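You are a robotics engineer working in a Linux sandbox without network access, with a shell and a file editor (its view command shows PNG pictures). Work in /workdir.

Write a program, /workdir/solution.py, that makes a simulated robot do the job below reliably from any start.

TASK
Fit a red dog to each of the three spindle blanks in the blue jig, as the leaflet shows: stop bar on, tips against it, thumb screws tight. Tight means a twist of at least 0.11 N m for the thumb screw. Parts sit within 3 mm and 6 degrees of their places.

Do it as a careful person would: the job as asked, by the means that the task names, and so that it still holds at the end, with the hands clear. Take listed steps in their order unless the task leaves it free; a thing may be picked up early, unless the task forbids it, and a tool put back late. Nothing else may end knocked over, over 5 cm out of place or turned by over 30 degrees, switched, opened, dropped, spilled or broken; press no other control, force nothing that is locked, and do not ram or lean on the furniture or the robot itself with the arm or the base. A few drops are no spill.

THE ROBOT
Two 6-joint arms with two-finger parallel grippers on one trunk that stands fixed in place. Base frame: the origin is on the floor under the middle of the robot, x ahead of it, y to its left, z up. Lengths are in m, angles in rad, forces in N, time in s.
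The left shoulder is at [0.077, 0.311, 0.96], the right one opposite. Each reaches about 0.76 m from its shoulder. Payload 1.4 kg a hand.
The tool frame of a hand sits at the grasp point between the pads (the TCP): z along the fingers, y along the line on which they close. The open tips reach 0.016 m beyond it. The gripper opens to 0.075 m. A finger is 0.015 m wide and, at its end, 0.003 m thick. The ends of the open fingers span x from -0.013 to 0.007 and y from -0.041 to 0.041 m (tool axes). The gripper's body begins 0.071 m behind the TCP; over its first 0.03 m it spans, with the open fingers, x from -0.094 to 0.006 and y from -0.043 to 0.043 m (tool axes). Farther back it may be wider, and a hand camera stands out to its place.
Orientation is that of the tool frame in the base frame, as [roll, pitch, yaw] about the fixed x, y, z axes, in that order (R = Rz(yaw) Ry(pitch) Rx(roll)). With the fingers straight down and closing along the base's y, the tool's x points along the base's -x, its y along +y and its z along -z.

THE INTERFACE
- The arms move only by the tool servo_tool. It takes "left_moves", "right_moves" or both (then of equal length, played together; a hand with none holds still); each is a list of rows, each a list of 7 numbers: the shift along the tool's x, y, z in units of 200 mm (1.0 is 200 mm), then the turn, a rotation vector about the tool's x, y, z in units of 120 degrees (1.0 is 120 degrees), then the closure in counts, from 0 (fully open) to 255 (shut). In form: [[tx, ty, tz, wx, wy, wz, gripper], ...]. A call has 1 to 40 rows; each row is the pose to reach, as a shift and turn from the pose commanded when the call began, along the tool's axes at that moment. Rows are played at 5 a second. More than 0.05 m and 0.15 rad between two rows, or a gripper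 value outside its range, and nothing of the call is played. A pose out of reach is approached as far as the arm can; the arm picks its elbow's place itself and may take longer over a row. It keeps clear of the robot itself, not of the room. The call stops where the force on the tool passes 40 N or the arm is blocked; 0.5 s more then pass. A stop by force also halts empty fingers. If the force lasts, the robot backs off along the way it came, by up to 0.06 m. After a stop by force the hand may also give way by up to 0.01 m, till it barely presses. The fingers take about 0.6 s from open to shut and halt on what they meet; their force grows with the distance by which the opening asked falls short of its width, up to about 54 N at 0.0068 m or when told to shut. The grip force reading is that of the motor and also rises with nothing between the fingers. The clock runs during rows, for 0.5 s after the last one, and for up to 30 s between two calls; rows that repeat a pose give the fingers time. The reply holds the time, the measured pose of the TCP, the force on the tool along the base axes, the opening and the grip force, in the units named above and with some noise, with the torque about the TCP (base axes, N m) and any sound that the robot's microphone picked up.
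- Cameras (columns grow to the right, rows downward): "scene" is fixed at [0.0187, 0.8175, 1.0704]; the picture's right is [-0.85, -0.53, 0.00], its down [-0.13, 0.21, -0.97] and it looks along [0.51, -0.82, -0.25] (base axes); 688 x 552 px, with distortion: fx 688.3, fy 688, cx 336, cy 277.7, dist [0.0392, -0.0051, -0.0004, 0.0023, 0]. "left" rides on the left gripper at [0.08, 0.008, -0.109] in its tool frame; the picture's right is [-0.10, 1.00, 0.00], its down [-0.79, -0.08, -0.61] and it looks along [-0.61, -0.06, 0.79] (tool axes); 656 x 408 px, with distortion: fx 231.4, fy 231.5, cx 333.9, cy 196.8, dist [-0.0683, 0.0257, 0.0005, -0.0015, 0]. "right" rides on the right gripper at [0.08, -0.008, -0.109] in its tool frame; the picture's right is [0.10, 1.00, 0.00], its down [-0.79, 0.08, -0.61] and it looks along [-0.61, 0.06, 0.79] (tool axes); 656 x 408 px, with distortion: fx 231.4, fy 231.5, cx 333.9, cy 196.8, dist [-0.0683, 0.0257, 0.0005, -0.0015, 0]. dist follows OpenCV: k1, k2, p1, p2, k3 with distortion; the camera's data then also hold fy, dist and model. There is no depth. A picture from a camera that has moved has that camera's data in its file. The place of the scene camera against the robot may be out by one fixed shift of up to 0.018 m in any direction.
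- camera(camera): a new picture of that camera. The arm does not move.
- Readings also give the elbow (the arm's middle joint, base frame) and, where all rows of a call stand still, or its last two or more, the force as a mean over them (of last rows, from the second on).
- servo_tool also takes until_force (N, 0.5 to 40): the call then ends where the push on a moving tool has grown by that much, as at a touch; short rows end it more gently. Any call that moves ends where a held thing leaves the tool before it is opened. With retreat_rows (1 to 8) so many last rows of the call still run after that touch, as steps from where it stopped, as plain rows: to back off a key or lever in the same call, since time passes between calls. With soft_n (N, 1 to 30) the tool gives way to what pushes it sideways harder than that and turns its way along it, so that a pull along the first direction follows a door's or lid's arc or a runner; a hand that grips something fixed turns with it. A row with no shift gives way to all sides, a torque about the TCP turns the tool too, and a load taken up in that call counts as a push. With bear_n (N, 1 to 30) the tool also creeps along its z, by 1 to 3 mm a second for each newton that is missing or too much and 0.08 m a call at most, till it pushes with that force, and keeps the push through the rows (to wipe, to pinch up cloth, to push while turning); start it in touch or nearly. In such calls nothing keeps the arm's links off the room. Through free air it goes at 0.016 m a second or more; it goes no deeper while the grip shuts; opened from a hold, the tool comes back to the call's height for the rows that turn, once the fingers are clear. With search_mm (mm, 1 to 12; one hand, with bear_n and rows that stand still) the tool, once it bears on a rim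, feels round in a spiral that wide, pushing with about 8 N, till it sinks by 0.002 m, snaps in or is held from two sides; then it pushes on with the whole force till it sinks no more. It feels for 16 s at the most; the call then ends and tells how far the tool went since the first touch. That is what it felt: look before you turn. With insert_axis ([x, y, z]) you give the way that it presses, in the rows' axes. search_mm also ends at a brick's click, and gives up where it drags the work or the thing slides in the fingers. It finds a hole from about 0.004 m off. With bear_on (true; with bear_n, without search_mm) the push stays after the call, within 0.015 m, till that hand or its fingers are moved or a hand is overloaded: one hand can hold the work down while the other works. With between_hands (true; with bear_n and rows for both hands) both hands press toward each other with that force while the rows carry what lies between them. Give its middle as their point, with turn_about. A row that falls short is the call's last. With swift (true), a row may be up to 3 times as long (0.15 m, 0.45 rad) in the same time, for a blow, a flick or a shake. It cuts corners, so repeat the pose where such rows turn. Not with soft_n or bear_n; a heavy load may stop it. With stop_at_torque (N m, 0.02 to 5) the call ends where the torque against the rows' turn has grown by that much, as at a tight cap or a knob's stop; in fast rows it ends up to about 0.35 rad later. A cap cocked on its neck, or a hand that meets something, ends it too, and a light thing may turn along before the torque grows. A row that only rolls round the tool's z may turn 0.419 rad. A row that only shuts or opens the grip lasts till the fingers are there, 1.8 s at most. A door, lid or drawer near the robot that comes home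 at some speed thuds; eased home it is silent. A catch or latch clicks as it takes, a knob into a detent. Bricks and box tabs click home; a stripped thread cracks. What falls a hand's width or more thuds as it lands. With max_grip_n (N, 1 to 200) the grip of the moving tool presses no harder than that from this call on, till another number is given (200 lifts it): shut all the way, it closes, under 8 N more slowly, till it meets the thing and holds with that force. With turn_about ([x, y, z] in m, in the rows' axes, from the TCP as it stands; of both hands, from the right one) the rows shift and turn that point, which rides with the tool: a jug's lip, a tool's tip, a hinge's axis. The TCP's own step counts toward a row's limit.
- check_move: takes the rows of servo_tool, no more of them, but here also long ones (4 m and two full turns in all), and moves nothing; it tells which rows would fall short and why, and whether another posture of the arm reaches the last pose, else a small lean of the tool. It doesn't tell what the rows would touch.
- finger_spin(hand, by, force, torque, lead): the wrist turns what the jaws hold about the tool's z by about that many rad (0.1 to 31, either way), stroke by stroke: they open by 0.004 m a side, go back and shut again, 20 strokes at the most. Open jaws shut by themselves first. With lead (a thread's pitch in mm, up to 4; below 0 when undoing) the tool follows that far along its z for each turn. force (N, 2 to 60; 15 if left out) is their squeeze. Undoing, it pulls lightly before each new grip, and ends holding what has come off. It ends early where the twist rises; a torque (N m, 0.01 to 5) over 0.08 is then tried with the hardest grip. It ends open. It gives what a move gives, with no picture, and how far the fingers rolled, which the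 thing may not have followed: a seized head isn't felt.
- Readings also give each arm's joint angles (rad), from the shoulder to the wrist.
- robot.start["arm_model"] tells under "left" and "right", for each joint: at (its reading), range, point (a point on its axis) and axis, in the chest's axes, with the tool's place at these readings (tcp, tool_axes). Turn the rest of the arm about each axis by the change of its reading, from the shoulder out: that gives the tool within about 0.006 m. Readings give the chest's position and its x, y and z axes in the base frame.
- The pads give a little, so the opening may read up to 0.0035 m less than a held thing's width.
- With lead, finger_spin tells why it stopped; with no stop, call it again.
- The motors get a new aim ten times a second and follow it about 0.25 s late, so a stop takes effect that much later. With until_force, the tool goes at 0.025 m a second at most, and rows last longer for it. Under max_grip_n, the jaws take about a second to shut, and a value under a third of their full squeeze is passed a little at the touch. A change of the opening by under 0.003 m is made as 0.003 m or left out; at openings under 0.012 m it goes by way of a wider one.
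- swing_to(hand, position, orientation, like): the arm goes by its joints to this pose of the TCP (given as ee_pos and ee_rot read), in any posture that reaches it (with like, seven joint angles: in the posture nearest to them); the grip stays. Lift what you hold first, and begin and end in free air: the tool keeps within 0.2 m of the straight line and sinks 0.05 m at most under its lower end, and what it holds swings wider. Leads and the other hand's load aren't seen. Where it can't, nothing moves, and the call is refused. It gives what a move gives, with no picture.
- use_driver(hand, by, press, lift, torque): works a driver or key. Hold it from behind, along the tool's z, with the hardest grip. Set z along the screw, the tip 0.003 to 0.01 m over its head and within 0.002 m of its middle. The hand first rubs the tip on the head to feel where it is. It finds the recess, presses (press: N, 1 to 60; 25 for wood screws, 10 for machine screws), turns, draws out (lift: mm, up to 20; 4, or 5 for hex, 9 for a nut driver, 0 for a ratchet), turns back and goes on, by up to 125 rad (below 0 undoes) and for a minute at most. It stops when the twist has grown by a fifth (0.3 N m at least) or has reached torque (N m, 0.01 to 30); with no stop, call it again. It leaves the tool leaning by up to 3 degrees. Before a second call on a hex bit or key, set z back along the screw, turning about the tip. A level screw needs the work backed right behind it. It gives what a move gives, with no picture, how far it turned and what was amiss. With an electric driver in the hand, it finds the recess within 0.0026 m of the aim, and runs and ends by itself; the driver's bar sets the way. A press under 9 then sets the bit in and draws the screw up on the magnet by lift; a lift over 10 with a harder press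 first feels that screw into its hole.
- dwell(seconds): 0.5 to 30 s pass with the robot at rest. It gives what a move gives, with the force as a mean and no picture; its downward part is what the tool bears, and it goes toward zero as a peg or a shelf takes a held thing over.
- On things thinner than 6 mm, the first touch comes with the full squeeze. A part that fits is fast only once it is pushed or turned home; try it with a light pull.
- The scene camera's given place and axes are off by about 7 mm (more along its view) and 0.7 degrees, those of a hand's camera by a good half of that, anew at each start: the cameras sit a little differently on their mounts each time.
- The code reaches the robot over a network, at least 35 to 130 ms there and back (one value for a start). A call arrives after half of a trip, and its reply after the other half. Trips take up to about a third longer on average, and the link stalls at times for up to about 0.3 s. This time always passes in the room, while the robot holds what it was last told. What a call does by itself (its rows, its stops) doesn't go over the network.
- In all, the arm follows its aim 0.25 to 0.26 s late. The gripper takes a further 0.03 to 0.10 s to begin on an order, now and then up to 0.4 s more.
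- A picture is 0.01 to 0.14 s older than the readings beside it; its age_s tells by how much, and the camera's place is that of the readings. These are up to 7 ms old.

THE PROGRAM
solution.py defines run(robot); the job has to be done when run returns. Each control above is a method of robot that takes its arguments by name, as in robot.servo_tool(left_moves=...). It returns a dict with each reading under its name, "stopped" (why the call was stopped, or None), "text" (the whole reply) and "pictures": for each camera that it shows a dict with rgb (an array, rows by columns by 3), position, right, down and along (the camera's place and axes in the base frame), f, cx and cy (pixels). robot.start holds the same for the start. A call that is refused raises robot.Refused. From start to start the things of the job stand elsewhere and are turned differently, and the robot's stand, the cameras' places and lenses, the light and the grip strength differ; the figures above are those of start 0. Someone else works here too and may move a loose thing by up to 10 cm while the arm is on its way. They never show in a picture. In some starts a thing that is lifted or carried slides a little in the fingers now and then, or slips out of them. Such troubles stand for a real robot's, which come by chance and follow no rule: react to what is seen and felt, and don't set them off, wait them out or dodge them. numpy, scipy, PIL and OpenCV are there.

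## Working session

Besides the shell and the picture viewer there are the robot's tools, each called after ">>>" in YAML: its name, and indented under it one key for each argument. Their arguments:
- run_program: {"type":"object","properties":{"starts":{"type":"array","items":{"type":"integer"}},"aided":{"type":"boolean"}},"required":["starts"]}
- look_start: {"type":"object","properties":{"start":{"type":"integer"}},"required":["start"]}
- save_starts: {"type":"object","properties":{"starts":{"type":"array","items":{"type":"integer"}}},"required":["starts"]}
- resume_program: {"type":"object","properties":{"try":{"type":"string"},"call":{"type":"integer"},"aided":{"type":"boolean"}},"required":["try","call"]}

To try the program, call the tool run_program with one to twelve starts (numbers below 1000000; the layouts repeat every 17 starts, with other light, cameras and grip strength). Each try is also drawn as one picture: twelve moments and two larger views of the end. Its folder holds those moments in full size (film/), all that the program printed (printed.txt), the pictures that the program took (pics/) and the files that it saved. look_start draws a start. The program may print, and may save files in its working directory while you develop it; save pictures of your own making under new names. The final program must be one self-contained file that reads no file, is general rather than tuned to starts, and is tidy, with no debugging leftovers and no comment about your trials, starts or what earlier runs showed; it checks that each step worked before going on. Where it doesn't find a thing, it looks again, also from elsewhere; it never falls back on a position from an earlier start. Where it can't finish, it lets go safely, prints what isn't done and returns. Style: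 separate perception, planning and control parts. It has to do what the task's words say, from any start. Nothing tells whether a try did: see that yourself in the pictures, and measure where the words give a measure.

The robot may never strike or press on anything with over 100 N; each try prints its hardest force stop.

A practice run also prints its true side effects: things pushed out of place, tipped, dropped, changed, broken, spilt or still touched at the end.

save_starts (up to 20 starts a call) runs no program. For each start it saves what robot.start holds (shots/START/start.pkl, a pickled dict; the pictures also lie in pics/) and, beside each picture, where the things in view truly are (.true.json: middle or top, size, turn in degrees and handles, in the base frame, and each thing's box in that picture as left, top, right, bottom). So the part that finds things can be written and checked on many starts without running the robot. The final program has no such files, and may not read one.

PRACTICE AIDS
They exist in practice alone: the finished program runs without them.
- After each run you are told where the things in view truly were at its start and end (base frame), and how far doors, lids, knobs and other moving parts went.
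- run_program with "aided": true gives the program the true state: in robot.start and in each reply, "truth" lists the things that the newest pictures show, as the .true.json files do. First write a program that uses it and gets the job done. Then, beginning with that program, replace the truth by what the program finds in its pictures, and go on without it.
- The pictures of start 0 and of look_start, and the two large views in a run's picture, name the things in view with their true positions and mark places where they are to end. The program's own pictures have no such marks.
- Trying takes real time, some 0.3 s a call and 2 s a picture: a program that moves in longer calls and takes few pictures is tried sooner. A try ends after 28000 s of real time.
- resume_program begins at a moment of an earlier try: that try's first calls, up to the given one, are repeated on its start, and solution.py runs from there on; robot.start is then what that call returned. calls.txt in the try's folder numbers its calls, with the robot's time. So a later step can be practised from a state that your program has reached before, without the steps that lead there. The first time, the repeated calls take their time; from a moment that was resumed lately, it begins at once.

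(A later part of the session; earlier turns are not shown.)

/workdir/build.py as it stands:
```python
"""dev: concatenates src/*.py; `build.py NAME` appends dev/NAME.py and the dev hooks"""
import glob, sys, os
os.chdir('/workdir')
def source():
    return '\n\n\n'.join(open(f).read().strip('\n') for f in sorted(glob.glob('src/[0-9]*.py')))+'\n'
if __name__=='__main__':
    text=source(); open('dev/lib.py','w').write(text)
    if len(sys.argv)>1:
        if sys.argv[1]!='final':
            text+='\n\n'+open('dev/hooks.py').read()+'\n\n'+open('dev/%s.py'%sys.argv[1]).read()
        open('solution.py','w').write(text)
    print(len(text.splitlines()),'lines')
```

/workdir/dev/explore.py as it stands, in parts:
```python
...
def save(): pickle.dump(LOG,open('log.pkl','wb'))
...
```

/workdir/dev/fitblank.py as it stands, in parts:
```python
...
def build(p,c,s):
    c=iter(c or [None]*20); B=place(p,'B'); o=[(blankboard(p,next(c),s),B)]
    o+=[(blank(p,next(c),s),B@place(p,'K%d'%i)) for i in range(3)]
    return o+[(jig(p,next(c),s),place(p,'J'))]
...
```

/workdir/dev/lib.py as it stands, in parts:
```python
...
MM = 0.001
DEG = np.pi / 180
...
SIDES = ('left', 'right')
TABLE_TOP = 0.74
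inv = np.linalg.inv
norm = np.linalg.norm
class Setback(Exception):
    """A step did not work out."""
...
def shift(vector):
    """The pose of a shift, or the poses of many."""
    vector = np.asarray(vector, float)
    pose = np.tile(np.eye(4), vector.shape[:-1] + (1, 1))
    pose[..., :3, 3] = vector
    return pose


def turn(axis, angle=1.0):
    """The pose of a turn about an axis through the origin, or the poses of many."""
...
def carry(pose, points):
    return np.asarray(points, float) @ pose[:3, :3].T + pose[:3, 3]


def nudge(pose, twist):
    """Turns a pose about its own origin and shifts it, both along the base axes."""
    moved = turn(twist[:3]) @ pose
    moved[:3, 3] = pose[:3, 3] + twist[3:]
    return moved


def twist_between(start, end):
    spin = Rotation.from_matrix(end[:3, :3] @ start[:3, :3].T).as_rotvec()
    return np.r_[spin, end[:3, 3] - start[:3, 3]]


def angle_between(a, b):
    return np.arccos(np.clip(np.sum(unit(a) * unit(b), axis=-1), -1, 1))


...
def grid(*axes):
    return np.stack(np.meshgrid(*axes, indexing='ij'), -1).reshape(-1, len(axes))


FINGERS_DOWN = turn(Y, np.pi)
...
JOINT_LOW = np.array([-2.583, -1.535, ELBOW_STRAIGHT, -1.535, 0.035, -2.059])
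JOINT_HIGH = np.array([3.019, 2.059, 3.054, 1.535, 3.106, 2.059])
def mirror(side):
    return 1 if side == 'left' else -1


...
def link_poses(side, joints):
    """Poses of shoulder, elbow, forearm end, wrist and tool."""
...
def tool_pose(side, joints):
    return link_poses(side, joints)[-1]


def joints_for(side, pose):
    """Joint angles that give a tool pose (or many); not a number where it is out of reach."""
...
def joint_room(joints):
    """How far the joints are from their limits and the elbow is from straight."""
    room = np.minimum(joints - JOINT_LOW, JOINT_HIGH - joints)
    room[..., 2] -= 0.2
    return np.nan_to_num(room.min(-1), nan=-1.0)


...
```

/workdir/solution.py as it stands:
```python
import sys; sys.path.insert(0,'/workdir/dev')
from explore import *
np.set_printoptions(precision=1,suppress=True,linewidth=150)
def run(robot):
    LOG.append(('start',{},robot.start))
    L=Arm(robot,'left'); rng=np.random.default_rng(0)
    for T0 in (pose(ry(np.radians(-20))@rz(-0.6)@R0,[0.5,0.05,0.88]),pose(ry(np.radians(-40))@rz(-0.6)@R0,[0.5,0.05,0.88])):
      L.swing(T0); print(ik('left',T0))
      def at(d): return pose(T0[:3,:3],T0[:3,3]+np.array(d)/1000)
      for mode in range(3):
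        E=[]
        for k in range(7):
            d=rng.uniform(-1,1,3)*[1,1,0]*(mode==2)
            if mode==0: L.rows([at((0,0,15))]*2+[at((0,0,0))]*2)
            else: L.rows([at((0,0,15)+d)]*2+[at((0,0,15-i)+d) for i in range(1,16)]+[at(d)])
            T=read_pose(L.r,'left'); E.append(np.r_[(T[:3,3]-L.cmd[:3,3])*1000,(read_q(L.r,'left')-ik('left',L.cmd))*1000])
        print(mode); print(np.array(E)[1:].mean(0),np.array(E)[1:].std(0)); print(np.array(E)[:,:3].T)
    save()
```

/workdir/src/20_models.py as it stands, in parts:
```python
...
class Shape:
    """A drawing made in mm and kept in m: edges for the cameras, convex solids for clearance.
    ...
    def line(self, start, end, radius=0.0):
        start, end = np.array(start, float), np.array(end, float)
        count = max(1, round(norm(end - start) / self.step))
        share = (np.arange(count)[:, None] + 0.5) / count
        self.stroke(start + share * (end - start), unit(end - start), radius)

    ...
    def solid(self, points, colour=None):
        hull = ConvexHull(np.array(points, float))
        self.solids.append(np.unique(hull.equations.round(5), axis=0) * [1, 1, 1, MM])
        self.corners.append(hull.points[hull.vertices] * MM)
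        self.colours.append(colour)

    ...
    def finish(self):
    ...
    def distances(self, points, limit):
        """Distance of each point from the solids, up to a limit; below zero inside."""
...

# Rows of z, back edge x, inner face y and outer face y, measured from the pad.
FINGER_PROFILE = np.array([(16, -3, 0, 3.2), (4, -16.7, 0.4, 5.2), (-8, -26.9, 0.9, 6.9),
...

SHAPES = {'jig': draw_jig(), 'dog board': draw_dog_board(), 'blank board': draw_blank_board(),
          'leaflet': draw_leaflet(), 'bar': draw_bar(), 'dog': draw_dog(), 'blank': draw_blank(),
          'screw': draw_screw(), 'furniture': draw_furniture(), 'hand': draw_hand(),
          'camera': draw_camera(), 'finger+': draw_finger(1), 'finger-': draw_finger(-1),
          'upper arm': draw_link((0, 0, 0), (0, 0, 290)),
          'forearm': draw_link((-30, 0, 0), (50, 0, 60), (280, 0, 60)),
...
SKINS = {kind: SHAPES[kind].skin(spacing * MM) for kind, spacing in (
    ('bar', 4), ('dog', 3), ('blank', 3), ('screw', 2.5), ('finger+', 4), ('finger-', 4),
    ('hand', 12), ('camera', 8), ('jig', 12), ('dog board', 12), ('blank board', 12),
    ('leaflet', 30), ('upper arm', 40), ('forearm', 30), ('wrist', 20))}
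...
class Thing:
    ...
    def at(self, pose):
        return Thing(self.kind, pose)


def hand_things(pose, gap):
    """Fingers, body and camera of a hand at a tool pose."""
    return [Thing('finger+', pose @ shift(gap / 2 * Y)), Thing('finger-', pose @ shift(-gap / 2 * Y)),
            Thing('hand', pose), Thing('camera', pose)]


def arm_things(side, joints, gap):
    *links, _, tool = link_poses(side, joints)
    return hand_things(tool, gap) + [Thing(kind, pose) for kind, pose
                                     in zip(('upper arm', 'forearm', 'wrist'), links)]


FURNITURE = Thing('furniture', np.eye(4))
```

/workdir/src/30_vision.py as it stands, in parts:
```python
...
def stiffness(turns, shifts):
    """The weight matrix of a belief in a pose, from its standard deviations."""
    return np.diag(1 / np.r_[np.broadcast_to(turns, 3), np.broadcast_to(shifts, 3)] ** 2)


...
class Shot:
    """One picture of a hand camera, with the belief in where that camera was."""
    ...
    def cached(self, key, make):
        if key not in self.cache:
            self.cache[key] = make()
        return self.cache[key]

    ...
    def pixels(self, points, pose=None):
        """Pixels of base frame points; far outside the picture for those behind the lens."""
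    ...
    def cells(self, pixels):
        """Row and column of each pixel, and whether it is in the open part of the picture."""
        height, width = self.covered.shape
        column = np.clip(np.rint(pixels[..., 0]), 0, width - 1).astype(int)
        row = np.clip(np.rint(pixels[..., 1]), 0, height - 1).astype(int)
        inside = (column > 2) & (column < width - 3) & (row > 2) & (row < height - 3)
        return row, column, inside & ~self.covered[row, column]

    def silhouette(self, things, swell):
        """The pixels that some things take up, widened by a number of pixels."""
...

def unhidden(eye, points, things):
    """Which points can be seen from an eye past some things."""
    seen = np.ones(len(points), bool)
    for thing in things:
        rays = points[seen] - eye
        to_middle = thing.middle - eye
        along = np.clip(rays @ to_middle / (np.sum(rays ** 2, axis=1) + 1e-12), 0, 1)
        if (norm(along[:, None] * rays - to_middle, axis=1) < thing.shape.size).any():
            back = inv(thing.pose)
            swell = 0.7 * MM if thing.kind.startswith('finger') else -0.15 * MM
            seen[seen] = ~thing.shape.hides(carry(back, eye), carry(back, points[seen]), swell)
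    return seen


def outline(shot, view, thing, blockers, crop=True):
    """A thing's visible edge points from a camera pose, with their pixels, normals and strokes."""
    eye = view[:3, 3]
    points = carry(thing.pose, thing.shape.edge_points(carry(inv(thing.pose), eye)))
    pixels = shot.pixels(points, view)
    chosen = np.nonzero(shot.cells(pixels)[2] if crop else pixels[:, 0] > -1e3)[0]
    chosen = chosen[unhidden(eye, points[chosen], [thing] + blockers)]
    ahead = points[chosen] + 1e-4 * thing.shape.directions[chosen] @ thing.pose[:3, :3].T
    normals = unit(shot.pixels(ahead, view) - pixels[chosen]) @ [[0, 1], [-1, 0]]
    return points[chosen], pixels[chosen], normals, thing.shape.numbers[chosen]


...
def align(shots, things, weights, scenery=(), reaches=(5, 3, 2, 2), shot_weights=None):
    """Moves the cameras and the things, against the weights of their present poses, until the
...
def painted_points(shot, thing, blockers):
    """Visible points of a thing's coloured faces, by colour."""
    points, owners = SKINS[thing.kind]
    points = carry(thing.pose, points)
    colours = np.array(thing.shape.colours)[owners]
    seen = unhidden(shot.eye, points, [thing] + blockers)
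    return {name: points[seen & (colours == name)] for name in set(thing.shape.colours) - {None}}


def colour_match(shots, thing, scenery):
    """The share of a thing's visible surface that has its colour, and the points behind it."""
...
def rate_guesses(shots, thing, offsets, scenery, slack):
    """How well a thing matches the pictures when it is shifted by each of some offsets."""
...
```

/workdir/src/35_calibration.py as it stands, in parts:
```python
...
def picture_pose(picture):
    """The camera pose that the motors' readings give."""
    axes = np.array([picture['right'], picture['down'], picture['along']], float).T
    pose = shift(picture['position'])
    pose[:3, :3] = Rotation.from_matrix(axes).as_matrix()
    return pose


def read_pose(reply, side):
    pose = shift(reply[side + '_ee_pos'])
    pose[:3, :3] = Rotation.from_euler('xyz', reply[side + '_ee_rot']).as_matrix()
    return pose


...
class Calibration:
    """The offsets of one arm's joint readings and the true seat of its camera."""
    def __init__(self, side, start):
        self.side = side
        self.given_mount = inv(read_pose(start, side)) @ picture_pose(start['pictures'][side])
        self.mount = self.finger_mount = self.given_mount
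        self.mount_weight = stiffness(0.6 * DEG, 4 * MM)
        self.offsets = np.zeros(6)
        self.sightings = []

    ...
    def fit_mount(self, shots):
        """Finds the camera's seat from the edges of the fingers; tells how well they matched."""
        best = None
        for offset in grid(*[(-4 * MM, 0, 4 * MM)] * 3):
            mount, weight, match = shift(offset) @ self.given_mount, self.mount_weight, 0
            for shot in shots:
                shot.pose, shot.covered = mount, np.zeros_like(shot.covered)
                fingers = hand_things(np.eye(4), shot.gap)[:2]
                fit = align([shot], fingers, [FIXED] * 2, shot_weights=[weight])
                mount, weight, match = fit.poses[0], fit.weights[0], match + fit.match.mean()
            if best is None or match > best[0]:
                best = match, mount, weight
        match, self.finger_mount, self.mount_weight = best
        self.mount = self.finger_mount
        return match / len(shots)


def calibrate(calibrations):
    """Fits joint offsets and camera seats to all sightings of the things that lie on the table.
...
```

```bash
cd /workdir/src && cat > 40_scene.py <<'E'
# ======================================================================================
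# Perception: the things on the table
# ======================================================================================

@dataclass
class Kind:
    """What to expect of a kind of thing: number, colour, and the ways in which it can lie."""
    count: int
    colour: str
    attitudes: tuple = (np.eye(4),)
    period: float = 360 * DEG
    area: float = 0.0


FITTINGS = {'jig': Kind(1, 'blue', area=0.004), 'leaflet': Kind(1, 'white', area=0.01),
            'dog board': Kind(1, 'wood', area=0.006), 'blank board': Kind(1, 'wood', area=0.006)}
PARTS = {'bar': Kind(1, 'yellow', (np.eye(4), turn(Y, 90 * DEG)), 180 * DEG, 4e-4),
         'dog': Kind(3, 'red', (np.eye(4), turn(Y, 90 * DEG)), 360 * DEG, 8e-5),
         'screw': Kind(3, 'yellow', tuple(turn(Y, np.array([0, 45, 70, 93, 180]) * DEG)),
                       360 * DEG, 8e-5),
         'blank': Kind(3, 'steel', (turn(Y, 90 * DEG),), 360 * DEG, 3e-4)}
WORK_AREA = np.array([(0.16, -0.62), (0.95, 0.66)])
SETTLED = stiffness(np.array([0.02, 0.02, 0.3]) * DEG, np.array([1, 1, 0.02]) * MM)
ON_TABLE = stiffness(np.array([0.02, 0.02, 10]) * DEG, np.array([15, 15, 0.02]) * MM)


def on_level(shot, pixel, height):
    ray = shot.ray(pixel)
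    return shot.eye + ray * (height - shot.eye[2]) / min(ray[2], -1e-3)


def in_work_area(point):
    return bool(np.all((point[:2] > WORK_AREA[0]) & (point[:2] < WORK_AREA[1])))


def best_few(guesses, count, distance, angle):
    """The best rated of (rating, pose) pairs, leaving out those that are nearly alike."""
    kept = []
    for _, pose in sorted(guesses, key=lambda guess: -guess[0]):
        twists = [twist_between(pose, other) for other in kept]
        if all(norm(t[:3]) > angle or norm(t[3:]) > distance for t in twists):
            kept.append(pose)
            if len(kept) == count:
                break
    return kept


def try_poses(shots, kind, poses, offsets, scenery, slack):
    """Rates each pose at the best of some offsets."""
    guesses = []
    for pose in poses:
        ratings = rate_guesses(shots, Thing(kind, pose), offsets, scenery, slack)
        guesses.append((ratings.max(), shift(offsets[ratings.argmax()]) @ pose))
    return guesses


class Scene:
    """All that is known to be on the table; a held part is not among it."""

    def __init__(self):
        self.things = []

    def all(self, *kinds):
        return [thing for thing in self.things if thing.kind in kinds]

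    def one(self, kind):
        return next(iter(self.all(kind)), None)

    def others(self, *things):
        return [thing for thing in self.things if thing not in things]

    def blobs(self, shot, kind, height):
        """Area and middle pixel of the patches of a kind's colour that nothing known explains."""
        alike = [thing for thing in self.things
                 if thing.kind == 'leaflet' or kind.colour in thing.shape.colours
                 or (kind.colour == 'steel' and thing.kind == 'jig')]
        mask = shot.colour(kind.colour) & ~shot.covered & ~shot.silhouette(alike + shot.bystanders, 4)
        mask = cv2.morphologyEx(mask.astype(np.uint8), cv2.MORPH_CLOSE, np.ones((3, 3)))
        _, _, boxes, middles = cv2.connectedComponentsWithStats(mask)
        found = []
        for count, pixel in zip(boxes[1:, cv2.CC_STAT_AREA], middles[1:]):
            if count > 25:
                point = on_level(shot, pixel, height)
                depth = (point - shot.eye) @ shot.pose[:3, 2]
                if in_work_area(point) and count * (depth / shot.lens[0, 0]) ** 2 > kind.area:
                    found.append((count, pixel))
        return found

    def find_fitting(self, name, shots):
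        """Looks for the jig, a board or the leaflet; gives the best fit and its shot."""
        leaflet = name == 'leaflet'
        height = TABLE_TOP + (0.1 if leaflet else 0.02)
        blobs = sorted(((count, shot, pixel) for shot in shots
                        for count, pixel in self.blobs(shot, FITTINGS[name], height)),
                       key=lambda blob: -blob[0])
        yaws = np.arange(-40, 41, 8) if leaflet else np.arange(0, 360, 8)
        wide = np.arange(-1, 1.01, 0.1) * (0.16 if leaflet else 0.08)
        near = np.arange(-1, 1.01, 0.2) * 0.012
        for _, shot, pixel in blobs[:4]:
            anchor = np.r_[on_level(shot, pixel, height)[:2], TABLE_TOP]
            poses = shift(anchor) @ turn(Z, yaws * DEG) @ shift(-SHAPES[name].middle * [1, 1, 0])
            coarse = try_poses([shot], name, poses, grid(wide, wide, [0]), self.things, 5)
            fine = [max(try_poses([shot], name, pose @ turn(Z, np.arange(-6, 7, 2) * DEG),
                                  grid(near, near, [0]), self.things, 1), key=lambda g: g[0])
                    for pose in best_few(coarse, 6, 1.0, 20 * DEG)]
            fits = [align([shot], [Thing(name, pose)], [ON_TABLE], self.things, (8, 6, 4, 3, 2, 2))
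                    for pose in best_few(fine, 3, 0.01, 10 * DEG)]
            fit = max(fits, key=lambda f: f.match[0])
            if fit.match[0] > 0.55 and fit.support[0] > 0.25 * len(SHAPES[name].points):
                self.things.append(Thing(name, fit.poses[1]))
                return self.things[-1]
        return None

    def sight(self, shot, fitting):
        """A fitting's pose as one picture shows it, for the calibration; None if unclear."""
        fit = align([shot], [fitting], [FIXED], self.others(fitting), (10, 7, 5, 3, 2, 2),
                    [ROUGH_CAMERA])
        if fit.match[0] > 0.6 and fit.support[0] > 0.25 * len(fitting.shape.points):
            return shot.joints, fitting, inv(fit.poses[0]) @ fitting.pose, fit.weights[0]
        return None

    def register(self, shots):
        """Corrects the camera poses by the jig and the boards, and forgets a board that has gone."""
        marks = self.all('jig', 'dog board', 'blank board')
        fit = align(shots, marks, [FIXED if m.kind == 'jig' else SETTLED for m in marks],
                    self.others(*marks))
        gone = [mark for mark, match, support in zip(marks, fit.match, fit.support)
                if mark.kind != 'jig' and match < 0.35 and support > 0.4 * len(mark.shape.points)]
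        if gone:
            self.things = self.others(*gone)
            for mark in gone:
                self.find_fitting(mark.kind, shots)
            return
        for shot, pose, weight in zip(shots, fit.poses, fit.weights):
            shot.pose, shot.weight = pose, weight

    def measure(self, shots, part, weight=FREE, reaches=(5, 3, 2, 2)):
        """Fits a part; gives its pose, the quality of the fit and the edge points behind it."""
        scenery = self.others(part)
        fit = align(shots, [part], [weight], scenery, reaches)
        colour, _ = colour_match(shots, part.at(fit.poses[-1]), scenery)
        return fit.poses[-1], fit.match[0] * min(1.0, colour + 0.2), fit.support[0]

    def spot(self, shot, pixel, shots, colour):
        """The point on a pixel's ray that has a colour in all pictures that show it."""
        points = np.array([on_level(shot, pixel, TABLE_TOP + h) for h in np.arange(4, 110, 2) * MM])
        free = np.min([t.shape.distances(carry(inv(t.pose), points), 0.05)
                       for t in self.all(*FITTINGS) + [FURNITURE]], axis=0)
        votes = np.where(unhidden(shot.eye, points, self.all(*FITTINGS)) & (free > 2 * MM), 0, -9.0)
        votes -= np.abs(free - 11 * MM) / 0.05
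        for other in shots:
            row, column, inside = other.cells(other.pixels(points))
            density = other.cached(colour, lambda: cv2.GaussianBlur(
                other.colour(colour).astype(np.float32), (0, 0), 4))
            seen = inside & unhidden(other.eye, points, self.all(*FITTINGS))
            votes += np.where(seen, density[row, column], 0.3)
        return points[votes.argmax()]

    def part_guesses(self, name, anchor, shots):
        kind, guesses = PARTS[name], []
        long = SHAPES[name].size > 0.05
        around = np.arange(-4, 5, 2) * MM
        for attitude in kind.attitudes:
            upright_screw = name == 'screw' and abs(attitude[2, 2]) > 0.99
            yaws = np.arange(0, 1e-3 if upright_screw else kind.period, (6 if long else 15) * DEG)
            for pose in shift(anchor) @ turn(Z, yaws) @ attitude:
                lengthwise = pose[:3, np.argmax(SHAPES[name].high - SHAPES[name].low)]
                slides = np.arange(-48, 49, 4) * MM if long else np.arange(-12, 13, 4) * MM \
                    if name == 'dog' else np.zeros(1)
                offsets = (slides[:, None, None] * lengthwise
                           + grid(around, around, around[::2])).reshape(-1, 3)
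                guesses += try_poses(shots, name, [pose], offsets, self.things, 3 if long else 1)
        return best_few(guesses, 5, 0.01, 25 * DEG)

    def adopt(self, name, poses, shots):
        """Takes in the best fit from some first guesses, if it is good."""
        fits = [self.measure(shots, Thing(name, pose), reaches=(7, 5, 3, 2, 2)) for pose in poses]
        pose, quality, support = max(fits, key=lambda fit: fit[1] * fit[2] / (fit[2] + 30))
        good = quality > 0.45 and support > 50
        if good:
            self.things.append(Thing(name, pose))
        return good

    def find_parts(self, name, shots, wanted):
        """Looks for parts of a kind until the scene has the wanted number."""
        kind, tried = PARTS[name], []
        for _ in range(8):
            if len(self.all(name)) >= wanted:
                return
            blobs = sorted(((count, shot, pixel) for shot in shots
                            for count, pixel in self.blobs(shot, kind, TABLE_TOP + 0.02)),
                           key=lambda blob: -blob[0])
            anchors = (self.spot(shot, pixel, shots, kind.colour) for _, shot, pixel in blobs)
            anchor = next((a for a in anchors if all(norm(a - b) > 0.012 for b in tried)), None)
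            if anchor is None:
                return
            tried.append(anchor)
            views = self.best_views(anchor, shots)
            self.adopt(name, self.part_guesses(name, anchor, views), views)

    def best_views(self, point, shots, count=3):
        """The nearest shots that show a point."""
        showing = [shot for shot in shots if shot.cells(shot.pixels(point))[2]
                   and unhidden(shot.eye, point[None] + 5 * MM * Z, self.all(*FITTINGS))[0]]
        return sorted(showing or shots, key=lambda shot: norm(shot.eye - point))[:count]

    def find_racked_blanks(self, shots, wanted):
        board = self.one('blank board')
        for y in (-50, 0, 50) if board else ():
            place = board.pose @ shift(np.array([0, y, 30]) * MM) @ turn(Y, 90 * DEG)
            taken = any(norm(b.middle - place[:3, 3]) < 0.03 for b in self.all('blank'))
            if not taken and len(self.all('blank')) < wanted:
                views = self.best_views(place[:3, 3], shots)
                slides = np.arange(-30, 31, 2)[:, None] * MM * place[:3, 2]
                guesses = try_poses(views, 'blank', [place, place @ turn(X, np.pi)], slides,
                                    self.things, 1)
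                self.adopt('blank', [pose for _, pose in guesses], views)

    def update(self, shots, wanted):
        """Brings the scene up to date with new pictures; wanted tells the parts not in a hand."""
        self.register(shots)
        for part in self.all(*PARTS):
            views = [shot for shot in shots if norm(shot.eye - part.middle) < 0.32]
            if views and not part.seated:
                pose, quality, support = self.measure(views, part)
                if support > 80 and quality < 0.35:
                    self.things.remove(part)
                elif support > 80 and quality > 0.5 and len(views) > 1:
                    part.pose = pose
        self.find_racked_blanks(shots, wanted['blank'])
        for name in PARTS:
            self.find_parts(name, shots, wanted[name])
E
cat > 50_paths.py <<'E'
# ======================================================================================
# Planning: clearance, routes and viewpoints
# ======================================================================================

WIDE_OPEN = 0.075
JOINT_MARGIN = 0.1


def skin_of(things):
    return np.concatenate([carry(thing.pose, SKINS[thing.kind][0]) for thing in things])


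def clearance(points, obstacles, limit):
    """The least distance between some points and some things, up to a limit."""
    low, high = points.min(0) - limit, points.max(0) + limit
    least = limit
    for thing in obstacles:
        middle = thing.middle
        if norm(middle - np.clip(middle, low, high)) < thing.shape.size:
            least = min(least, thing.shape.distances(carry(inv(thing.pose), points), limit).min())
    return least


class Mover:
    """An arm as the planner sees it: with its opening and its load, among obstacles."""

    def __init__(self, side, gap, obstacles, load=None):
        self.side, self.gap, self.obstacles = side, gap, obstacles
        self.things = hand_things(np.eye(4), gap) + ([load] if load else [])
        self.points = skin_of(self.things)

    def room(self, joints, limit):
        _, elbow, wrist, _, tool = link_poses(self.side, joints)
        links = skin_of([Thing('forearm', elbow), Thing('wrist', wrist)])
        return clearance(np.r_[carry(tool, self.points), links], self.obstacles, limit)

    def is_clear(self, waypoints, margin):
        """Whether a path keeps a margin, or else the room that its nearer end has."""
        path = resample(self.side, waypoints, 0.012, 0.08)
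        places = tool_pose(self.side, path)[:, :3, 3]
        ends = [(places[k], self.room(path[k], margin)) for k in (0, -1)]
        for joints, place in zip(path[1:-1], places[1:-1]):
            needed = min(room - MM + 0.3 * norm(place - end) for end, room in ends)
            if self.room(joints, margin) < min(needed, margin - MM):
                return False
        return True

    def route(self, start, end):
        """Joint waypoints of a clear path, raised or drawn in as far as it takes."""
        def raised(joints, angle):
            return np.clip(joints + [0, -angle, 0, angle, 0, 0], JOINT_LOW + 0.05, JOINT_HIGH - 0.05)

        options = [[start, end]]
        for first, last in sorted(itertools.product((0, 0.08, 0.16, 0.3, 0.45), repeat=2), key=sum)[1:]:
            options.append([start, raised(start, first), raised(end, last), end])
        for ends in ((start, end), (end, start)):
            drawn_in = [np.r_[joints[0], rest_joints(self.side)[1:]] for joints in ends]
            detour = [raised(ends[0], 0.2), drawn_in[0], drawn_in[1], raised(ends[1], 0.2)]
            options.append([start] + detour[::1 if ends[0] is start else -1] + [end])
        for waypoints in options:
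            if self.is_clear(waypoints, 0.022):
                return waypoints
        raise Setback('no clear path for the %s arm' % self.side)


def rest_joints(side):
    return joints_for(side, shift([0.26, 0.44 * mirror(side), 1.0]) @ FINGERS_DOWN)


def resample(side, waypoints, stride, swing):
    """Joint angles along waypoints, in even steps of at most a stride and a swing of the tool."""
    waypoints = np.array(waypoints)
    fine = np.concatenate([np.linspace(a, b, int(np.abs(b - a).max() / 0.1) + 1, endpoint=False)
                           for a, b in zip(waypoints, waypoints[1:])] + [waypoints[-1:]])
    poses = tool_pose(side, fine)
    twists = np.array([twist_between(a, b) for a, b in zip(poses, poses[1:])])
    effort = np.r_[0, np.cumsum(np.maximum(norm(twists[:, 3:], axis=1) / stride,
                                           norm(twists[:, :3], axis=1) / swing) + 1e-9)]
    marks = np.linspace(0, effort[-1], int(np.ceil(effort[-1])) + 1)
    return np.array([np.interp(marks, effort, column) for column in fine.T]).T


def straight(side, start, end):
    """Joint waypoints along a straight line between two tool poses."""
    twist = twist_between(start, end)
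    count = int(max(norm(twist[3:]) / 0.004, norm(twist[:3]) / 0.04)) + 2
    return joints_for(side, np.array([nudge(start, twist * s) for s in np.linspace(0, 1, count)]))


def viewpoint(mover, mount, here, probes, reach, earlier=(), lowest=35 * DEG, margin=0.03):
    """Joint angles from which a hand camera sees some points well, from a side unlike earlier ones.

    reach is the range of distances, earlier holds the places of earlier cameras.
    """
    random, count = np.random.default_rng(len(earlier)), 30000
    target = probes.mean(0)
    distance = random.uniform(*reach, count)
    steepness = np.arcsin(random.uniform(np.sin(lowest), 1, count))
    sight = turn(Z, random.uniform(-np.pi, np.pi, count)) @ turn(Y, np.pi / 2 + steepness)
    cameras = (shift(target) @ sight @ shift(-distance[:, None] * Z)
               @ turn(Z, random.uniform(-np.pi, np.pi, count))
               @ turn(Y, random.uniform(-25, 25, count) * DEG)
               @ turn(X, -random.uniform(12, 30, count) * DEG))
    joints = joints_for(mover.side, cameras @ inv(mount))
    cost = 12 * distance + 0.3 * np.abs(joints - here).max(1) - 0.5 * np.sin(steepness)
    for eye in earlier:
        cost += 3 * np.exp(-(angle_between(cameras[:, :3, 3] - target, eye - target) / (40 * DEG)) ** 2)
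    lowest_finger = (cameras @ inv(mount))[:, 2, 3] - TABLE_TOP
    usable = np.nonzero((joint_room(joints) > JOINT_MARGIN) & (lowest_finger > margin + 0.02))[0]
    rated = []
    for k in usable[np.argsort(cost[usable])][:400]:
        if mover.room(joints[k], margin) >= margin:
            tool, eye = cameras[k] @ inv(mount), cameras[k, :3, 3]
            own = [thing.at(tool @ thing.pose) for thing in mover.things if thing.kind != 'camera']
            local = carry(inv(cameras[k]), probes)
            seen = (np.abs(local[:, :2]) < local[:, 2:] * [1.25, 0.78]).all(1)
            seen &= unhidden(eye, probes, own + mover.obstacles)
            rated.append((cost[k] + 4 * (1 - seen.mean()), k))
            if len(rated) == 40 or min(rated)[0] < cost[k]:
                break
    if not rated:
        raise Setback('no viewpoint for the %s camera' % mover.side)
    return joints[min(rated)[1]]
E
cat > 60_control.py <<'E'
# ======================================================================================
# Control
# ======================================================================================

JOINT_LAG = np.array([2.2, 13.5, 6.5, 4.0, 7.5, 3.5]) / 1000
ROW_LIMIT = 40


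class Arm:
    """Moves one arm along true joint angles, making up for its offsets and its friction."""

    def __init__(self, robot, side):
        self.robot, self.side, self.reply = robot, side, robot.start
        self.calibration = Calibration(side, robot.start)
        self.aim = self.readings
        self.opening = WIDE_OPEN
        self.load = None

    @property
    def readings(self):
        return joints_for(self.side, read_pose(self.reply, self.side))

    @property
    def joints(self):
        return self.readings + self.calibration.offsets

    @property
    def pose(self):
        return tool_pose(self.side, self.joints)

    @property
    def gap(self):
        return self.reply[self.side + '_finger_gap']

    def held(self):
        """The load, where it is now."""
        return self.load.at(self.pose @ self.load.pose)

    def things(self):
        return arm_things(self.side, self.joints, self.gap) + ([self.held()] if self.load else [])

    def resume_control(self):
        """Aims the arm at where it is, so that its aim is known again."""
        self.aim = self.readings
        pose = tool_pose(self.side, self.aim)
        self.reply = self.robot.swing_to(
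            hand=self.side, position=pose[:3, 3].tolist(),
            orientation=Rotation.from_matrix(pose[:3, :3]).as_euler('xyz').tolist())

    def play(self, aims, openings=None, **options):
        """Sends joint aims, one to a row; tells whether all were played without a stop."""
        steps, last = [], self.aim
        for aim, opening in zip(aims, np.broadcast_to(openings if openings is not None
                                                      else self.opening, len(aims))):
            between = resample(self.side, [last, aim], 0.046, 0.138)[1:]
            steps += [(joints, opening) for joints in between]
            last = aim
        for first in range(0, len(steps), ROW_LIMIT):
            back, rows = inv(tool_pose(self.side, self.aim)), []
            for self.aim, self.opening in steps[first:first + ROW_LIMIT]:
                step = back @ tool_pose(self.side, self.aim)
                spin = Rotation.from_matrix(step[:3, :3]).as_rotvec() / (120 * DEG)
                rows.append([*(step[:3, 3] / 0.2).tolist(), *spin.tolist(),
                             round(255 * (1 - float(self.opening) / WIDE_OPEN))])
            self.reply = self.robot.servo_tool(**{self.side + '_moves': rows}, **options)
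            if self.reply['stopped']:
                self.resume_control()
                return False
        return True

    def leading(self, path):
        """Aims that lead the joints along a path, which begins where they are, against friction."""
        wanted = np.array(path) - self.calibration.offsets
        lead, anchor, aims = self.aim - self.readings, wanted[0], []
        for joints in wanted[1:]:
            moving = np.abs(joints - anchor) > 0.0005
            lead = np.where(moving, np.sign(joints - anchor) * JOINT_LAG, lead)
            anchor = np.where(moving, joints, anchor)
            aims.append(anchor + lead)
        return aims

    def follow(self, waypoints, stride=0.035, swing=0.12, opening=None):
        path = resample(self.side, [self.joints] + list(waypoints), stride, swing)
        aims = self.leading(path)
        if not self.play(aims + aims[-1:], opening):
            raise Setback('the %s arm was stopped' % self.side)

    def slide(self, pose, stride=0.008):
        """Goes to a tool pose in a straight line."""
        path = straight(self.side, self.pose, pose)
        if joint_room(path[1:]).min() < -0.1:
            raise Setback('out of the %s arm\'s reach' % self.side)
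        self.follow(path[1:], stride, 12 * stride)

    def picture(self, bystanders=()):
        picture = self.robot.camera(camera=self.side)['pictures'][self.side]
        readings = joints_for(self.side, picture_pose(picture) @ inv(self.calibration.given_mount))
        shot = Shot(picture, self.side, readings, self.gap, list(bystanders))
        self.calibration.place(shot)
        return shot

    def set_opening(self, opening, force=None):
        rows = 3 + int(abs(opening - self.gap) / 0.025)
        self.play([self.aim] * rows, opening, **({'max_grip_n': force} if force else {}))
E
cat > 70_job.py <<'E'
# ======================================================================================
# The job
# ======================================================================================

class Job:
    def __init__(self, robot):
        self.robot = robot
        self.arms = {side: Arm(robot, side) for side in SIDES}
        self.scene = Scene()

    # ---- moving and looking ----

    def other(self, arm):
        return self.arms[SIDES[arm.side == 'left']]

    def mover(self, arm, extra=()):
        obstacles = self.scene.things + [FURNITURE] + self.other(arm).things() + list(extra)
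        return Mover(arm.side, arm.gap, obstacles, arm.load)

    def travel(self, arm, joints, extra=()):
        arm.follow(self.mover(arm, extra).route(arm.joints, joints)[1:])

    def park(self, arm):
        if np.abs(arm.joints - rest_joints(arm.side)).max() > 0.15:
            self.travel(arm, rest_joints(arm.side))

    def shoot(self, arm):
        return arm.picture(self.other(arm).things())

    def look(self, arm, probes, reach, earlier=(), extra=(), **wishes):
        eyes = [shot.eye for shot in earlier]
        self.travel(arm, viewpoint(self.mover(arm, extra), arm.calibration.mount, arm.joints,
                                   probes, reach, eyes, **wishes), extra)
        arm.play([arm.aim])
        return self.shoot(arm)

    def wanted(self):
        held = [arm.load.kind for arm in self.arms.values() if arm.load]
        return {name: kind.count - held.count(name) for name, kind in PARTS.items()}

    # ---- the survey ----

    def take_in(self, shot, shots):
        """Looks for the fittings not yet found, and calibrates the cameras on those in view."""
        calibrations = [arm.calibration for arm in self.arms.values()]
        own = self.arms[shot.side].calibration
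        shots.append(shot)
        for name in FITTINGS:
            if not self.scene.one(name) and (name == 'jig' or len(own.sightings) > 1):
                self.scene.find_fitting(name, [shot])
        for fitting in self.scene.all('jig', 'dog board', 'blank board'):
            sighting = self.scene.sight(shot, fitting)
            if sighting:
                own.sightings.append(sighting)
                calibrate(calibrations)
                own.place(shot)
        for earlier in shots:
            self.arms[earlier.side].calibration.place(earlier)

    def survey(self):
        shots = []
        unknown = [Thing('unknown', np.eye(4))]
        for arm in self.arms.values():
            arm.resume_control()
        for arm in self.arms.values():
            sign, fingers = mirror(arm.side), []
            for opening, spot in ((0.02, (0.5, 0.1)), (0.045, (0.55, 0.0)), (WIDE_OPEN, (0.5, 0.25))):
                arm.set_opening(opening)
                fingers.append(self.look(arm, patch(spot * np.array([1, sign])), (0.3, 0.4),
                                         fingers, unknown))
            arm.calibration.fit_mount(fingers)
            for shot in fingers:
                arm.calibration.place(shot)
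                self.take_in(shot, shots)
            jig = self.scene.one('jig')
            for _ in range(3):
                self.take_in(self.look(arm, patch(jig.middle[:2], 0.06), (0.2, 0.3), shots, unknown), shots)
            for spot in ((0.62, 0.25), (0.42, 0.38), (0.36, 0.12)):
                self.take_in(self.look(arm, patch(spot * np.array([1, sign])), (0.22, 0.35), (), unknown), shots)
            self.park(arm)
        return shots


def patch(middle, half=0.08):
    """Points spread over a square just above the table."""
    return grid(*[np.linspace(-half, half, 5)] * 2, [TABLE_TOP + 0.05]) + np.r_[middle, 0]


def run(robot):
    Job(robot).survey()
E
python3 - <<'E'
s=open('20_models.py').read()
s=s.replace('''# Rows of z, back edge''','''def draw_unknown():
    """Where things may stand before the table has been surveyed, in the base frame."""
    shape = Shape(10)
    shape.solid(grid((150, 1200), (-900, 900), (600, 785)))
    shape.solid([(x, y, z) for x, z in ((680, 740), (800, 1010), (1200, 740), (1200, 1010))
                 for y in (-900, 900)])
    return shape.finish()


# Rows of z, back edge''')
s=s.replace("""          'upper arm': draw_link""","""          'unknown': draw_unknown(), 'upper arm': draw_link""")
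open('20_models.py','w').write(s)
E
cd ../dev && cat > hooks.py <<'E'
# ---------------- dev hooks ----------------
import pickle, time, sys, os, traceback
np.set_printoptions(precision=2, suppress=True, linewidth=170)
Shot.__getstate__ = lambda s: {**s.__dict__, 'cache': {}}
class Tap:
    """logs calls"""
    def __init__(s, robot):
        s._r = robot; s.start = robot.start; s.Refused = robot.Refused; s.n = 0; s.log = []; s.truth = robot.start.get('truth'); s.t0 = time.time(); s.clock = robot.start.get('clock', 0)
    def __getattr__(s, name):
        if name.startswith('_'): raise AttributeError(name)
        f = getattr(s._r, name)
        def g(**kw):
            try: r = f(**kw)
            except s.Refused as e:
                print('REFUSED', name, e); raise
            s.n += 1; s.clock = r.get('clock', s.clock)
            if r.get('truth'): s.truth = r['truth']
            if r.get('stopped'): print('   [stopped #%d %s: %s]' % (s.n, name, r['stopped']))
            s.log.append((s.n, name, kw, {k: v for k, v in r.items() if k not in ('pictures', 'text')}))
            return r
        return g
import copyreg
class _P(pickle.Pickler):
    def persistent_id(s, o):
        if isinstance(o, Tap): return 'robot'
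class _U(pickle.Unpickler):
    robot = None
    def persistent_load(s, pid): return s.robot
    def find_class(s, m, n): return globals()[n] if n in globals() and not m.startswith(('numpy', 'scipy', 'builtins')) else super().find_class(m, n)
import types
_mod = sys.modules.setdefault('job_state', types.ModuleType('job_state'))
for _c in [v for v in list(globals().values()) if isinstance(v, type) and v.__module__ == globals().get('__name__', 'builtins')]:
    try: _c.__module__ = 'job_state'; setattr(_mod, _c.__name__, _c)
    except Exception: pass
def dump(o, f):
    with open(f, 'wb') as h: _P(h).dump(o)
def undump(f, robot=None):
    with open(f, 'rb') as h:
        u = _U(h); u.robot = robot; return u.load()
def pstr(T):
    return '%s rpy %s' % ((T[:3, 3] * 1000).round(1), np.degrees(Rotation.from_matrix(T[:3, :3]).as_euler('xyz')).round(1))
def tstr(t): return 'rot %s mm %s' % (np.degrees(t[:3]).round(2), (t[3:] * 1000).round(2))
def draw(shot, things, k=2, box=None, gamma=.8, dots=True):
    from PIL import Image, ImageDraw
    box = box or (0, 0, shot.rgb.shape[1], shot.rgb.shape[0])
    im = Image.fromarray((255 * (shot.rgb / 255.) ** gamma).astype('uint8')).crop(box); im = im.resize((int(im.width * k), int(im.height * k)), Image.BICUBIC); d = ImageDraw.Draw(im)
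    for t in things:
        if hasattr(t.shape, 'points') and dots:
            for u in (outline(shot, shot.pose, t, [o for o in things if o is not t] + shot.bystanders)[1] - box[:2] + .5) * k - .5:
                d.ellipse([u[0] - .6, u[1] - .6, u[0] + .6, u[1] + .6], fill=(255, 0, 255))
    return im
def tile(ims, out, cols=2):
    from PIL import Image
    w = max(i.width for i in ims); h = max(i.height for i in ims); W = Image.new('RGB', (w * cols, h * ((len(ims) + cols - 1) // cols)))
    for i, im in enumerate(ims): W.paste(im, ((i % cols) * w, (i // cols) * h))
    W.save(out)
def around(shot, p, half=60):
    u = shot.pixels(np.asarray(p)); x = int(np.clip(u[0], half, 656 - half)); y = int(np.clip(u[1], half, 408 - half)); return (x - half, y - half, x + half, y + half)
E
cat > x_survey.py <<'E'
def run(robot):
    robot = Tap(robot); job = Job(robot); S = []
    orig = Job.shoot
    def shoot(s, arm):
        sh = orig(s, arm); sh.truth = robot.truth; S.append(sh); return sh
    Job.shoot = shoot
    try:
        job.survey()
    except Exception: traceback.print_exc(file=sys.stdout)
    for t in job.scene.things: print(t.kind, pstr(t.pose))
    for a in job.arms.values(): print(a.side, np.degrees(a.calibration.offsets), tstr(twist_between(a.calibration.given_mount, a.calibration.mount)), len(a.calibration.sightings))
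    print('time', robot.clock, time.time() - robot.t0, time.process_time())
    dump((job, S, robot.log), 'survey.pkl')
E
cat > dv.py <<'E'
import subprocess; subprocess.run(['python3','/workdir/build.py'],stdout=subprocess.DEVNULL)
exec(compile(open('/workdir/dev/lib.py').read(),'/workdir/dev/lib.py','exec'))
exec(compile(open('/workdir/dev/hooks.py').read(),'/workdir/dev/hooks.py','exec'))
E
cat > t1.py <<'E'
exec(open('/workdir/dev/dv.py').read())
L=pickle.load(open('/workdir/runs/004_start3/log.pkl','rb'))
class R: start=L[0][2]
job=Job(R); shots=[]; S={'left':[],'right':[]}
for n,kw,r in L:
    if n=='camera':
        side=kw['camera']; c=job.arms[side].calibration; p=r['pictures'][side]
        S[side].append(Shot(p,side,joints_for(side,picture_pose(p)@inv(c.given_mount)),0.075,[]))
for side in SIDES:
    c=job.arms[side].calibration; t=time.time()
    print(c.fit_mount(S[side][:3]),tstr(twist_between(c.given_mount,c.mount)),time.time()-t)
    for s in S[side][::3]:
        t=time.time(); c.place(s); job.take_in(s,shots); print(side,len(c.sightings),np.degrees(c.offsets),[x.kind for x in job.scene.things],round(time.time()-t,1))
for t in job.scene.things: print(t.kind,pstr(t.pose))
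dump((job.scene,shots),'/tmp/t1.pkl')
t=time.time(); job.scene.update(shots,job.wanted()); print(time.time()-t)
for t in job.scene.things: print(t.kind,pstr(t.pose))
tile([draw(s,job.scene.things,1) for s in shots[::2][:8]],'/tmp/m.png')
E
python3 t1.py
```

```text
0.0 rot [0. 0. 0.] mm [-4. -4. -4.] 0.3897404670715332
left 1 [ 0.07  1.06  0.4  -0.4   1.42 -0.43] ['jig'] 1.0
left 2 [-0.2   1.09  0.06 -0.15  1.13 -1.81] ['jig'] 0.1
left 3 [-0.14  2.01 -1.66  0.79  0.85 -2.45] ['jig', 'leaflet', 'dog board'] 0.9
left 4 [ 0.05  1.82 -1.44  0.31  0.96 -2.01] ['jig', 'leaflet', 'dog board'] 0.2
left 5 [-0.    1.6  -1.11  0.24  0.85 -2.06] ['jig', 'leaflet', 'dog board'] 1.4
left 6 [-0.17  1.32 -0.72  0.01  0.81 -2.15] ['jig', 'leaflet', 'dog board'] 1.3
left 8 [ 1.04  0.76 -0.12 -0.02  0.73 -1.95] ['jig', 'leaflet', 'dog board', 'blank board'] 1.1
left 8 [ 1.04  0.76 -0.12 -0.02  0.73 -1.95] ['jig', 'leaflet', 'dog board', 'blank board'] 0.1
left 8 [ 1.04  0.76 -0.12 -0.02  0.73 -1.95] ['jig', 'leaflet', 'dog board', 'blank board'] 0.0
0.0 rot [0. 0. 0.] mm [-4. -4. -4.] 0.38915491104125977
right 0 [-0. -0.  0. -0.  0.  0.] ['jig', 'leaflet', 'dog board', 'blank board'] 0.1
right 1 [-0.26  0.85 -0.02  0.11 -0.36  4.01] ['jig', 'leaflet', 'dog board', 'blank board'] 0.3
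right 2 [-0.45  1.52 -1.17  1.23 -0.52  4.44] ['jig', 'leaflet', 'dog board', 'blank board'] 0.3
right 3 [ 0.01  1.07 -0.48  0.26 -0.18  4.06] ['jig', 'leaflet', 'dog board', 'blank board'] 0.3
right 3 [ 0.01  1.07 -0.48  0.26 -0.18  4.06] ['jig', 'leaflet', 'dog board', 'blank board'] 0.0
right 3 [ 0.01  1.07 -0.48  0.26 -0.18  4.06] ['jig', 'leaflet', 'dog board', 'blank board'] 0.1
jig [537.3  35.2 740. ] rpy [-0.   0.  -0.6]
leaflet [735.8  98.  740. ] rpy [-0.   0.   2.9]
dog board [ 468.2 -196.9  740. ] rpy [  0.    0.  -99.3]
blank board [468.4 267.  740. ] rpy [0.  0.  5.4]
26.358713150024414
jig [537.3  35.2 740. ] rpy [-0.   0.  -0.6]
leaflet [735.8  98.  740. ] rpy [-0.   0.   2.9]
blank board [468.4 267.  740. ] rpy [0.  0.  5.4]
dog board [ 562.2 -243.1  740. ] rpy [-0.  -0.  75.8]
bar [565.3 266.8 759.3] rpy [ 0.5 -1.2 12.3]
dog [466.7 187.  796.4] rpy [-0.1  0.1 92.6]
dog [462.  309.  795.4] rpy [  0.3   0.6 -86.5]
dog [464.  246.8 796.5] rpy [-0.3  3.4 92.4]
screw [339.3 123.1 751.9] rpy [  0.5  87.8 170. ]
screw [420.3 265.3 759.8] rpy [11.3 -0.2 -0. ]
screw [344.9 444.7 753.9] rpy [   0.    84.5 -179.6]
blank [ 501.3 -519.9  746.4] rpy [172.8  80.8  25.3]
blank [727.9   9.3 755.8] rpy [177.5  88.5  92.5]
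blank [174.5 -23.  733.9] rpy [-178.4   88.3   88.4]
```

```bash
cd /workdir/src && python3 - <<'E'
s=open('30_vision.py').read()
s=s.replace('''def unhidden(eye, points, things):
    """Which points can be seen from an eye past some things."""
    seen = np.ones(len(points), bool)
    for thing in things:
''','''def unhidden(eye, points, things, owner=None):
    """Which points, of an owner or of none, can be seen from an eye past some things."""
    seen = np.ones(len(points), bool)
    for thing in ([owner] if owner else []) + things:
''')
s=s.replace("swell = 0.7 * MM if thing.kind.startswith('finger') else -0.15 * MM","swell = 0.7 * MM if 'finger' in thing.kind and thing is not owner else -0.15 * MM")
s=s.replace("unhidden(eye, points[chosen], [thing] + blockers)","unhidden(eye, points[chosen], blockers, thing)")
s=s.replace("unhidden(shot.eye, points, [thing] + blockers)","unhidden(shot.eye, points, blockers, thing)")
open('30_vision.py','w').write(s)
E
cd ../dev && cat > t2.py <<'E'
exec(open('/workdir/dev/dv.py').read())
for run in ('004_start3','005_start12'):
  L=pickle.load(open('/workdir/runs/%s/log.pkl'%run,'rb'))
  class R: start=L[0][2]
  job=Job(R); S={'left':[],'right':[]}; last=R.start
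  for n,kw,r in L:
    if n=='camera' and kw['camera']!='scene':
        side=kw['camera']; c=job.arms[side].calibration; p=r['pictures'][side]
        S[side].append(Shot(p,side,joints_for(side,picture_pose(p)@inv(c.given_mount)),last[side+'_finger_gap'],[]))
    elif n!='camera': last=r
  ims=[]
  for side in SIDES:
    for sel in (slice(0,3),slice(2,5),slice(0,6,2)):
        c=Calibration(side,R.start); t=time.time(); sh=S[side][sel]
        print(side,[s.gap for s in sh],round(c.fit_mount(sh),2),tstr(twist_between(c.given_mount,c.mount)),'tcp seen',1000*(inv(c.mount)[:3,3]),round(time.time()-t,1))
    for s in sh[::2]: s.pose=c.mount; ims.append(draw(s,hand_things(np.eye(4),s.gap)[:2],2,(140,130,540,330),.5))
tile(ims,'/tmp/m.png')
E
python3 t2.py
```

```text
left [0.075, 0.075, 0.075] 0.89 rot [-0.31  0.2  -0.38] mm [-7.24 -0.38  8.05] tcp seen [ -1.39  -3.35 125.38] 1.1
left [0.075, 0.075, 0.075] 0.93 rot [-0.29  0.19 -0.34] mm [-7.23 -0.27  7.92] tcp seen [ -1.41  -3.43 125.49] 1.0
left [0.075, 0.075, 0.075] 0.93 rot [-0.31  0.21 -0.36] mm [-7.25 -0.35  7.95] tcp seen [ -1.4   -3.4  125.46] 1.0
right [0.075, 0.075, 0.075] 0.9 rot [-0.32  0.59 -0.28] mm [ 3.41  1.76 -0.73] tcp seen [ -3.33  -0.02 138.39] 1.1
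right [0.075, 0.075, 0.075] 0.88 rot [-0.22  0.55 -0.21] mm [ 3.5   2.06 -0.66] tcp seen [ -3.34  -0.   138.37] 1.0
right [0.075, 0.075, 0.075] 0.88 rot [-0.29  0.59 -0.25] mm [ 3.41  1.87 -0.73] tcp seen [ -3.33  -0.02 138.38] 1.0
left [0.0752, 0.06, 0.046] 0.93 rot [-0.28  0.6   0.12] mm [-2.   -4.72 -1.07] tcp seen [  4.02  -4.78 135.43] 1.1
left [0.046, 0.0312, 0.016] 0.92 rot [-0.28  0.8   0.15] mm [-2.52 -4.68 -1.06] tcp seen [  3.99  -4.7  135.13] 1.1
left [0.0752, 0.046, 0.016] 0.92 rot [-0.27  0.58  0.17] mm [-1.96 -4.63 -1.19] tcp seen [  3.99  -4.84 135.55] 1.1
right [0.0752, 0.06, 0.046] 0.88 rot [-0.09  0.32 -0.4 ] mm [-3.32  0.93  2.24] tcp seen [ -1.44  -4.35 132.2 ] 1.0
right [0.046, 0.0312, 0.016] 0.86 rot [-0.07  0.58 -0.39] mm [-3.8   0.99  2.22] tcp seen [ -1.45  -4.16 131.94] 1.1
right [0.0752, 0.046, 0.016] 0.85 rot [-0.07  0.37 -0.37] mm [-3.35  1.    2.1 ] tcp seen [ -1.45  -4.36 132.29] 1.1
```

View /tmp/m.png

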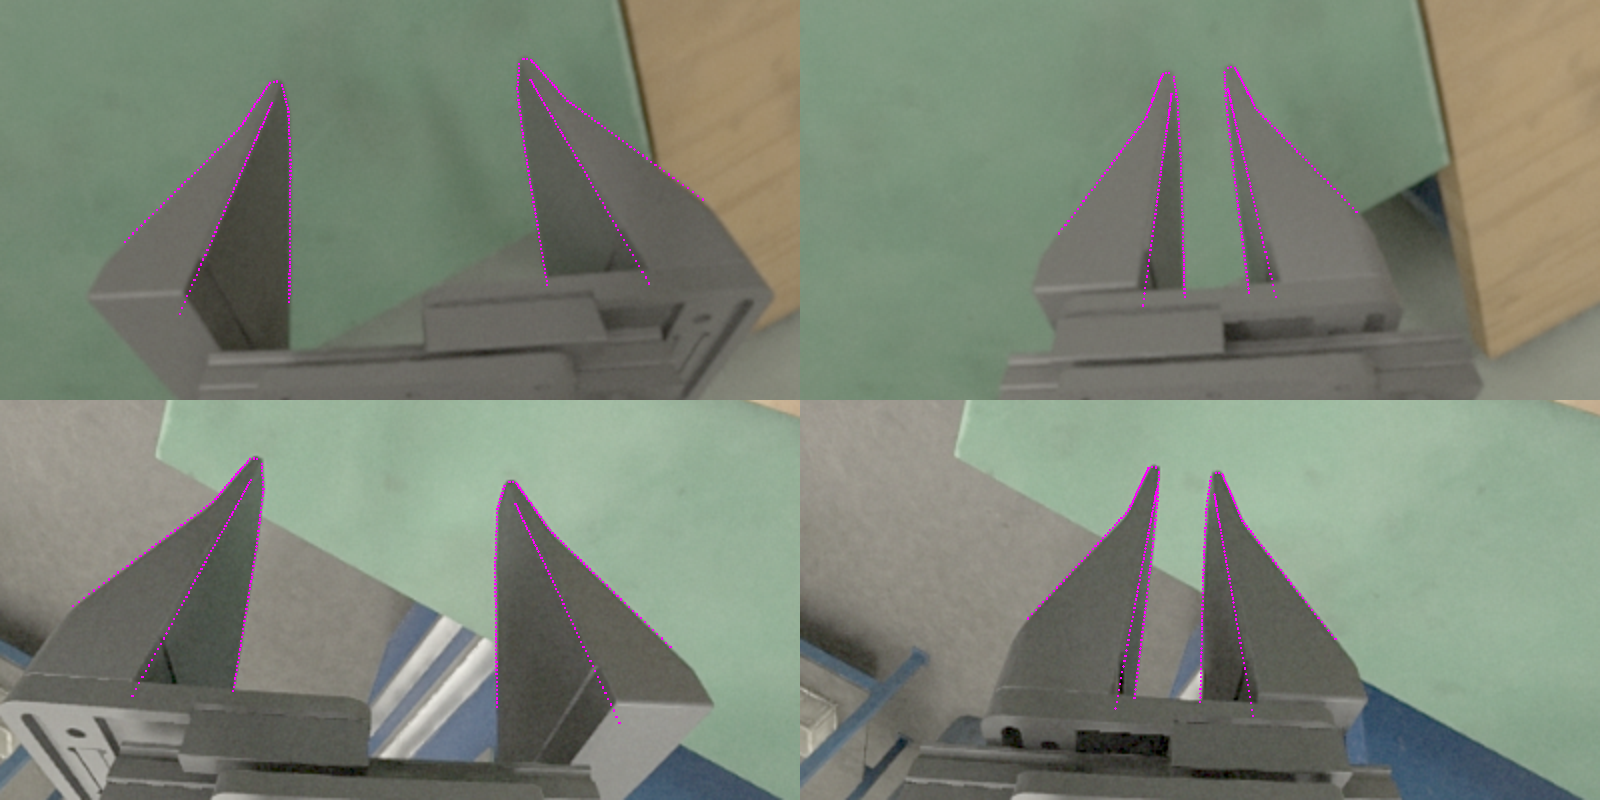

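```bash
cd /workdir/src && python3 - <<'E'
s=open('35_calibration.py').read()
s=s.replace('''        for offset in grid(*[(-4 * MM, 0, 4 * MM)] * 3):
            mount, weight, match = shift(offset) @ self.given_mount, self.mount_weight, 0''','''        for offset in grid((-5, 0, 5), (-5, 0, 5), (-8, 0, 8)) * MM:
            mount, weight, match = self.given_mount @ shift(offset), self.mount_weight, 0''')
s=s.replace("stiffness(0.6 * DEG, 4 * MM)","stiffness(0.5 * DEG, 6 * MM)")
open('35_calibration.py','w').write(s)
E
cd .. && python3 build.py x_survey
```

```text
1519 lines
```

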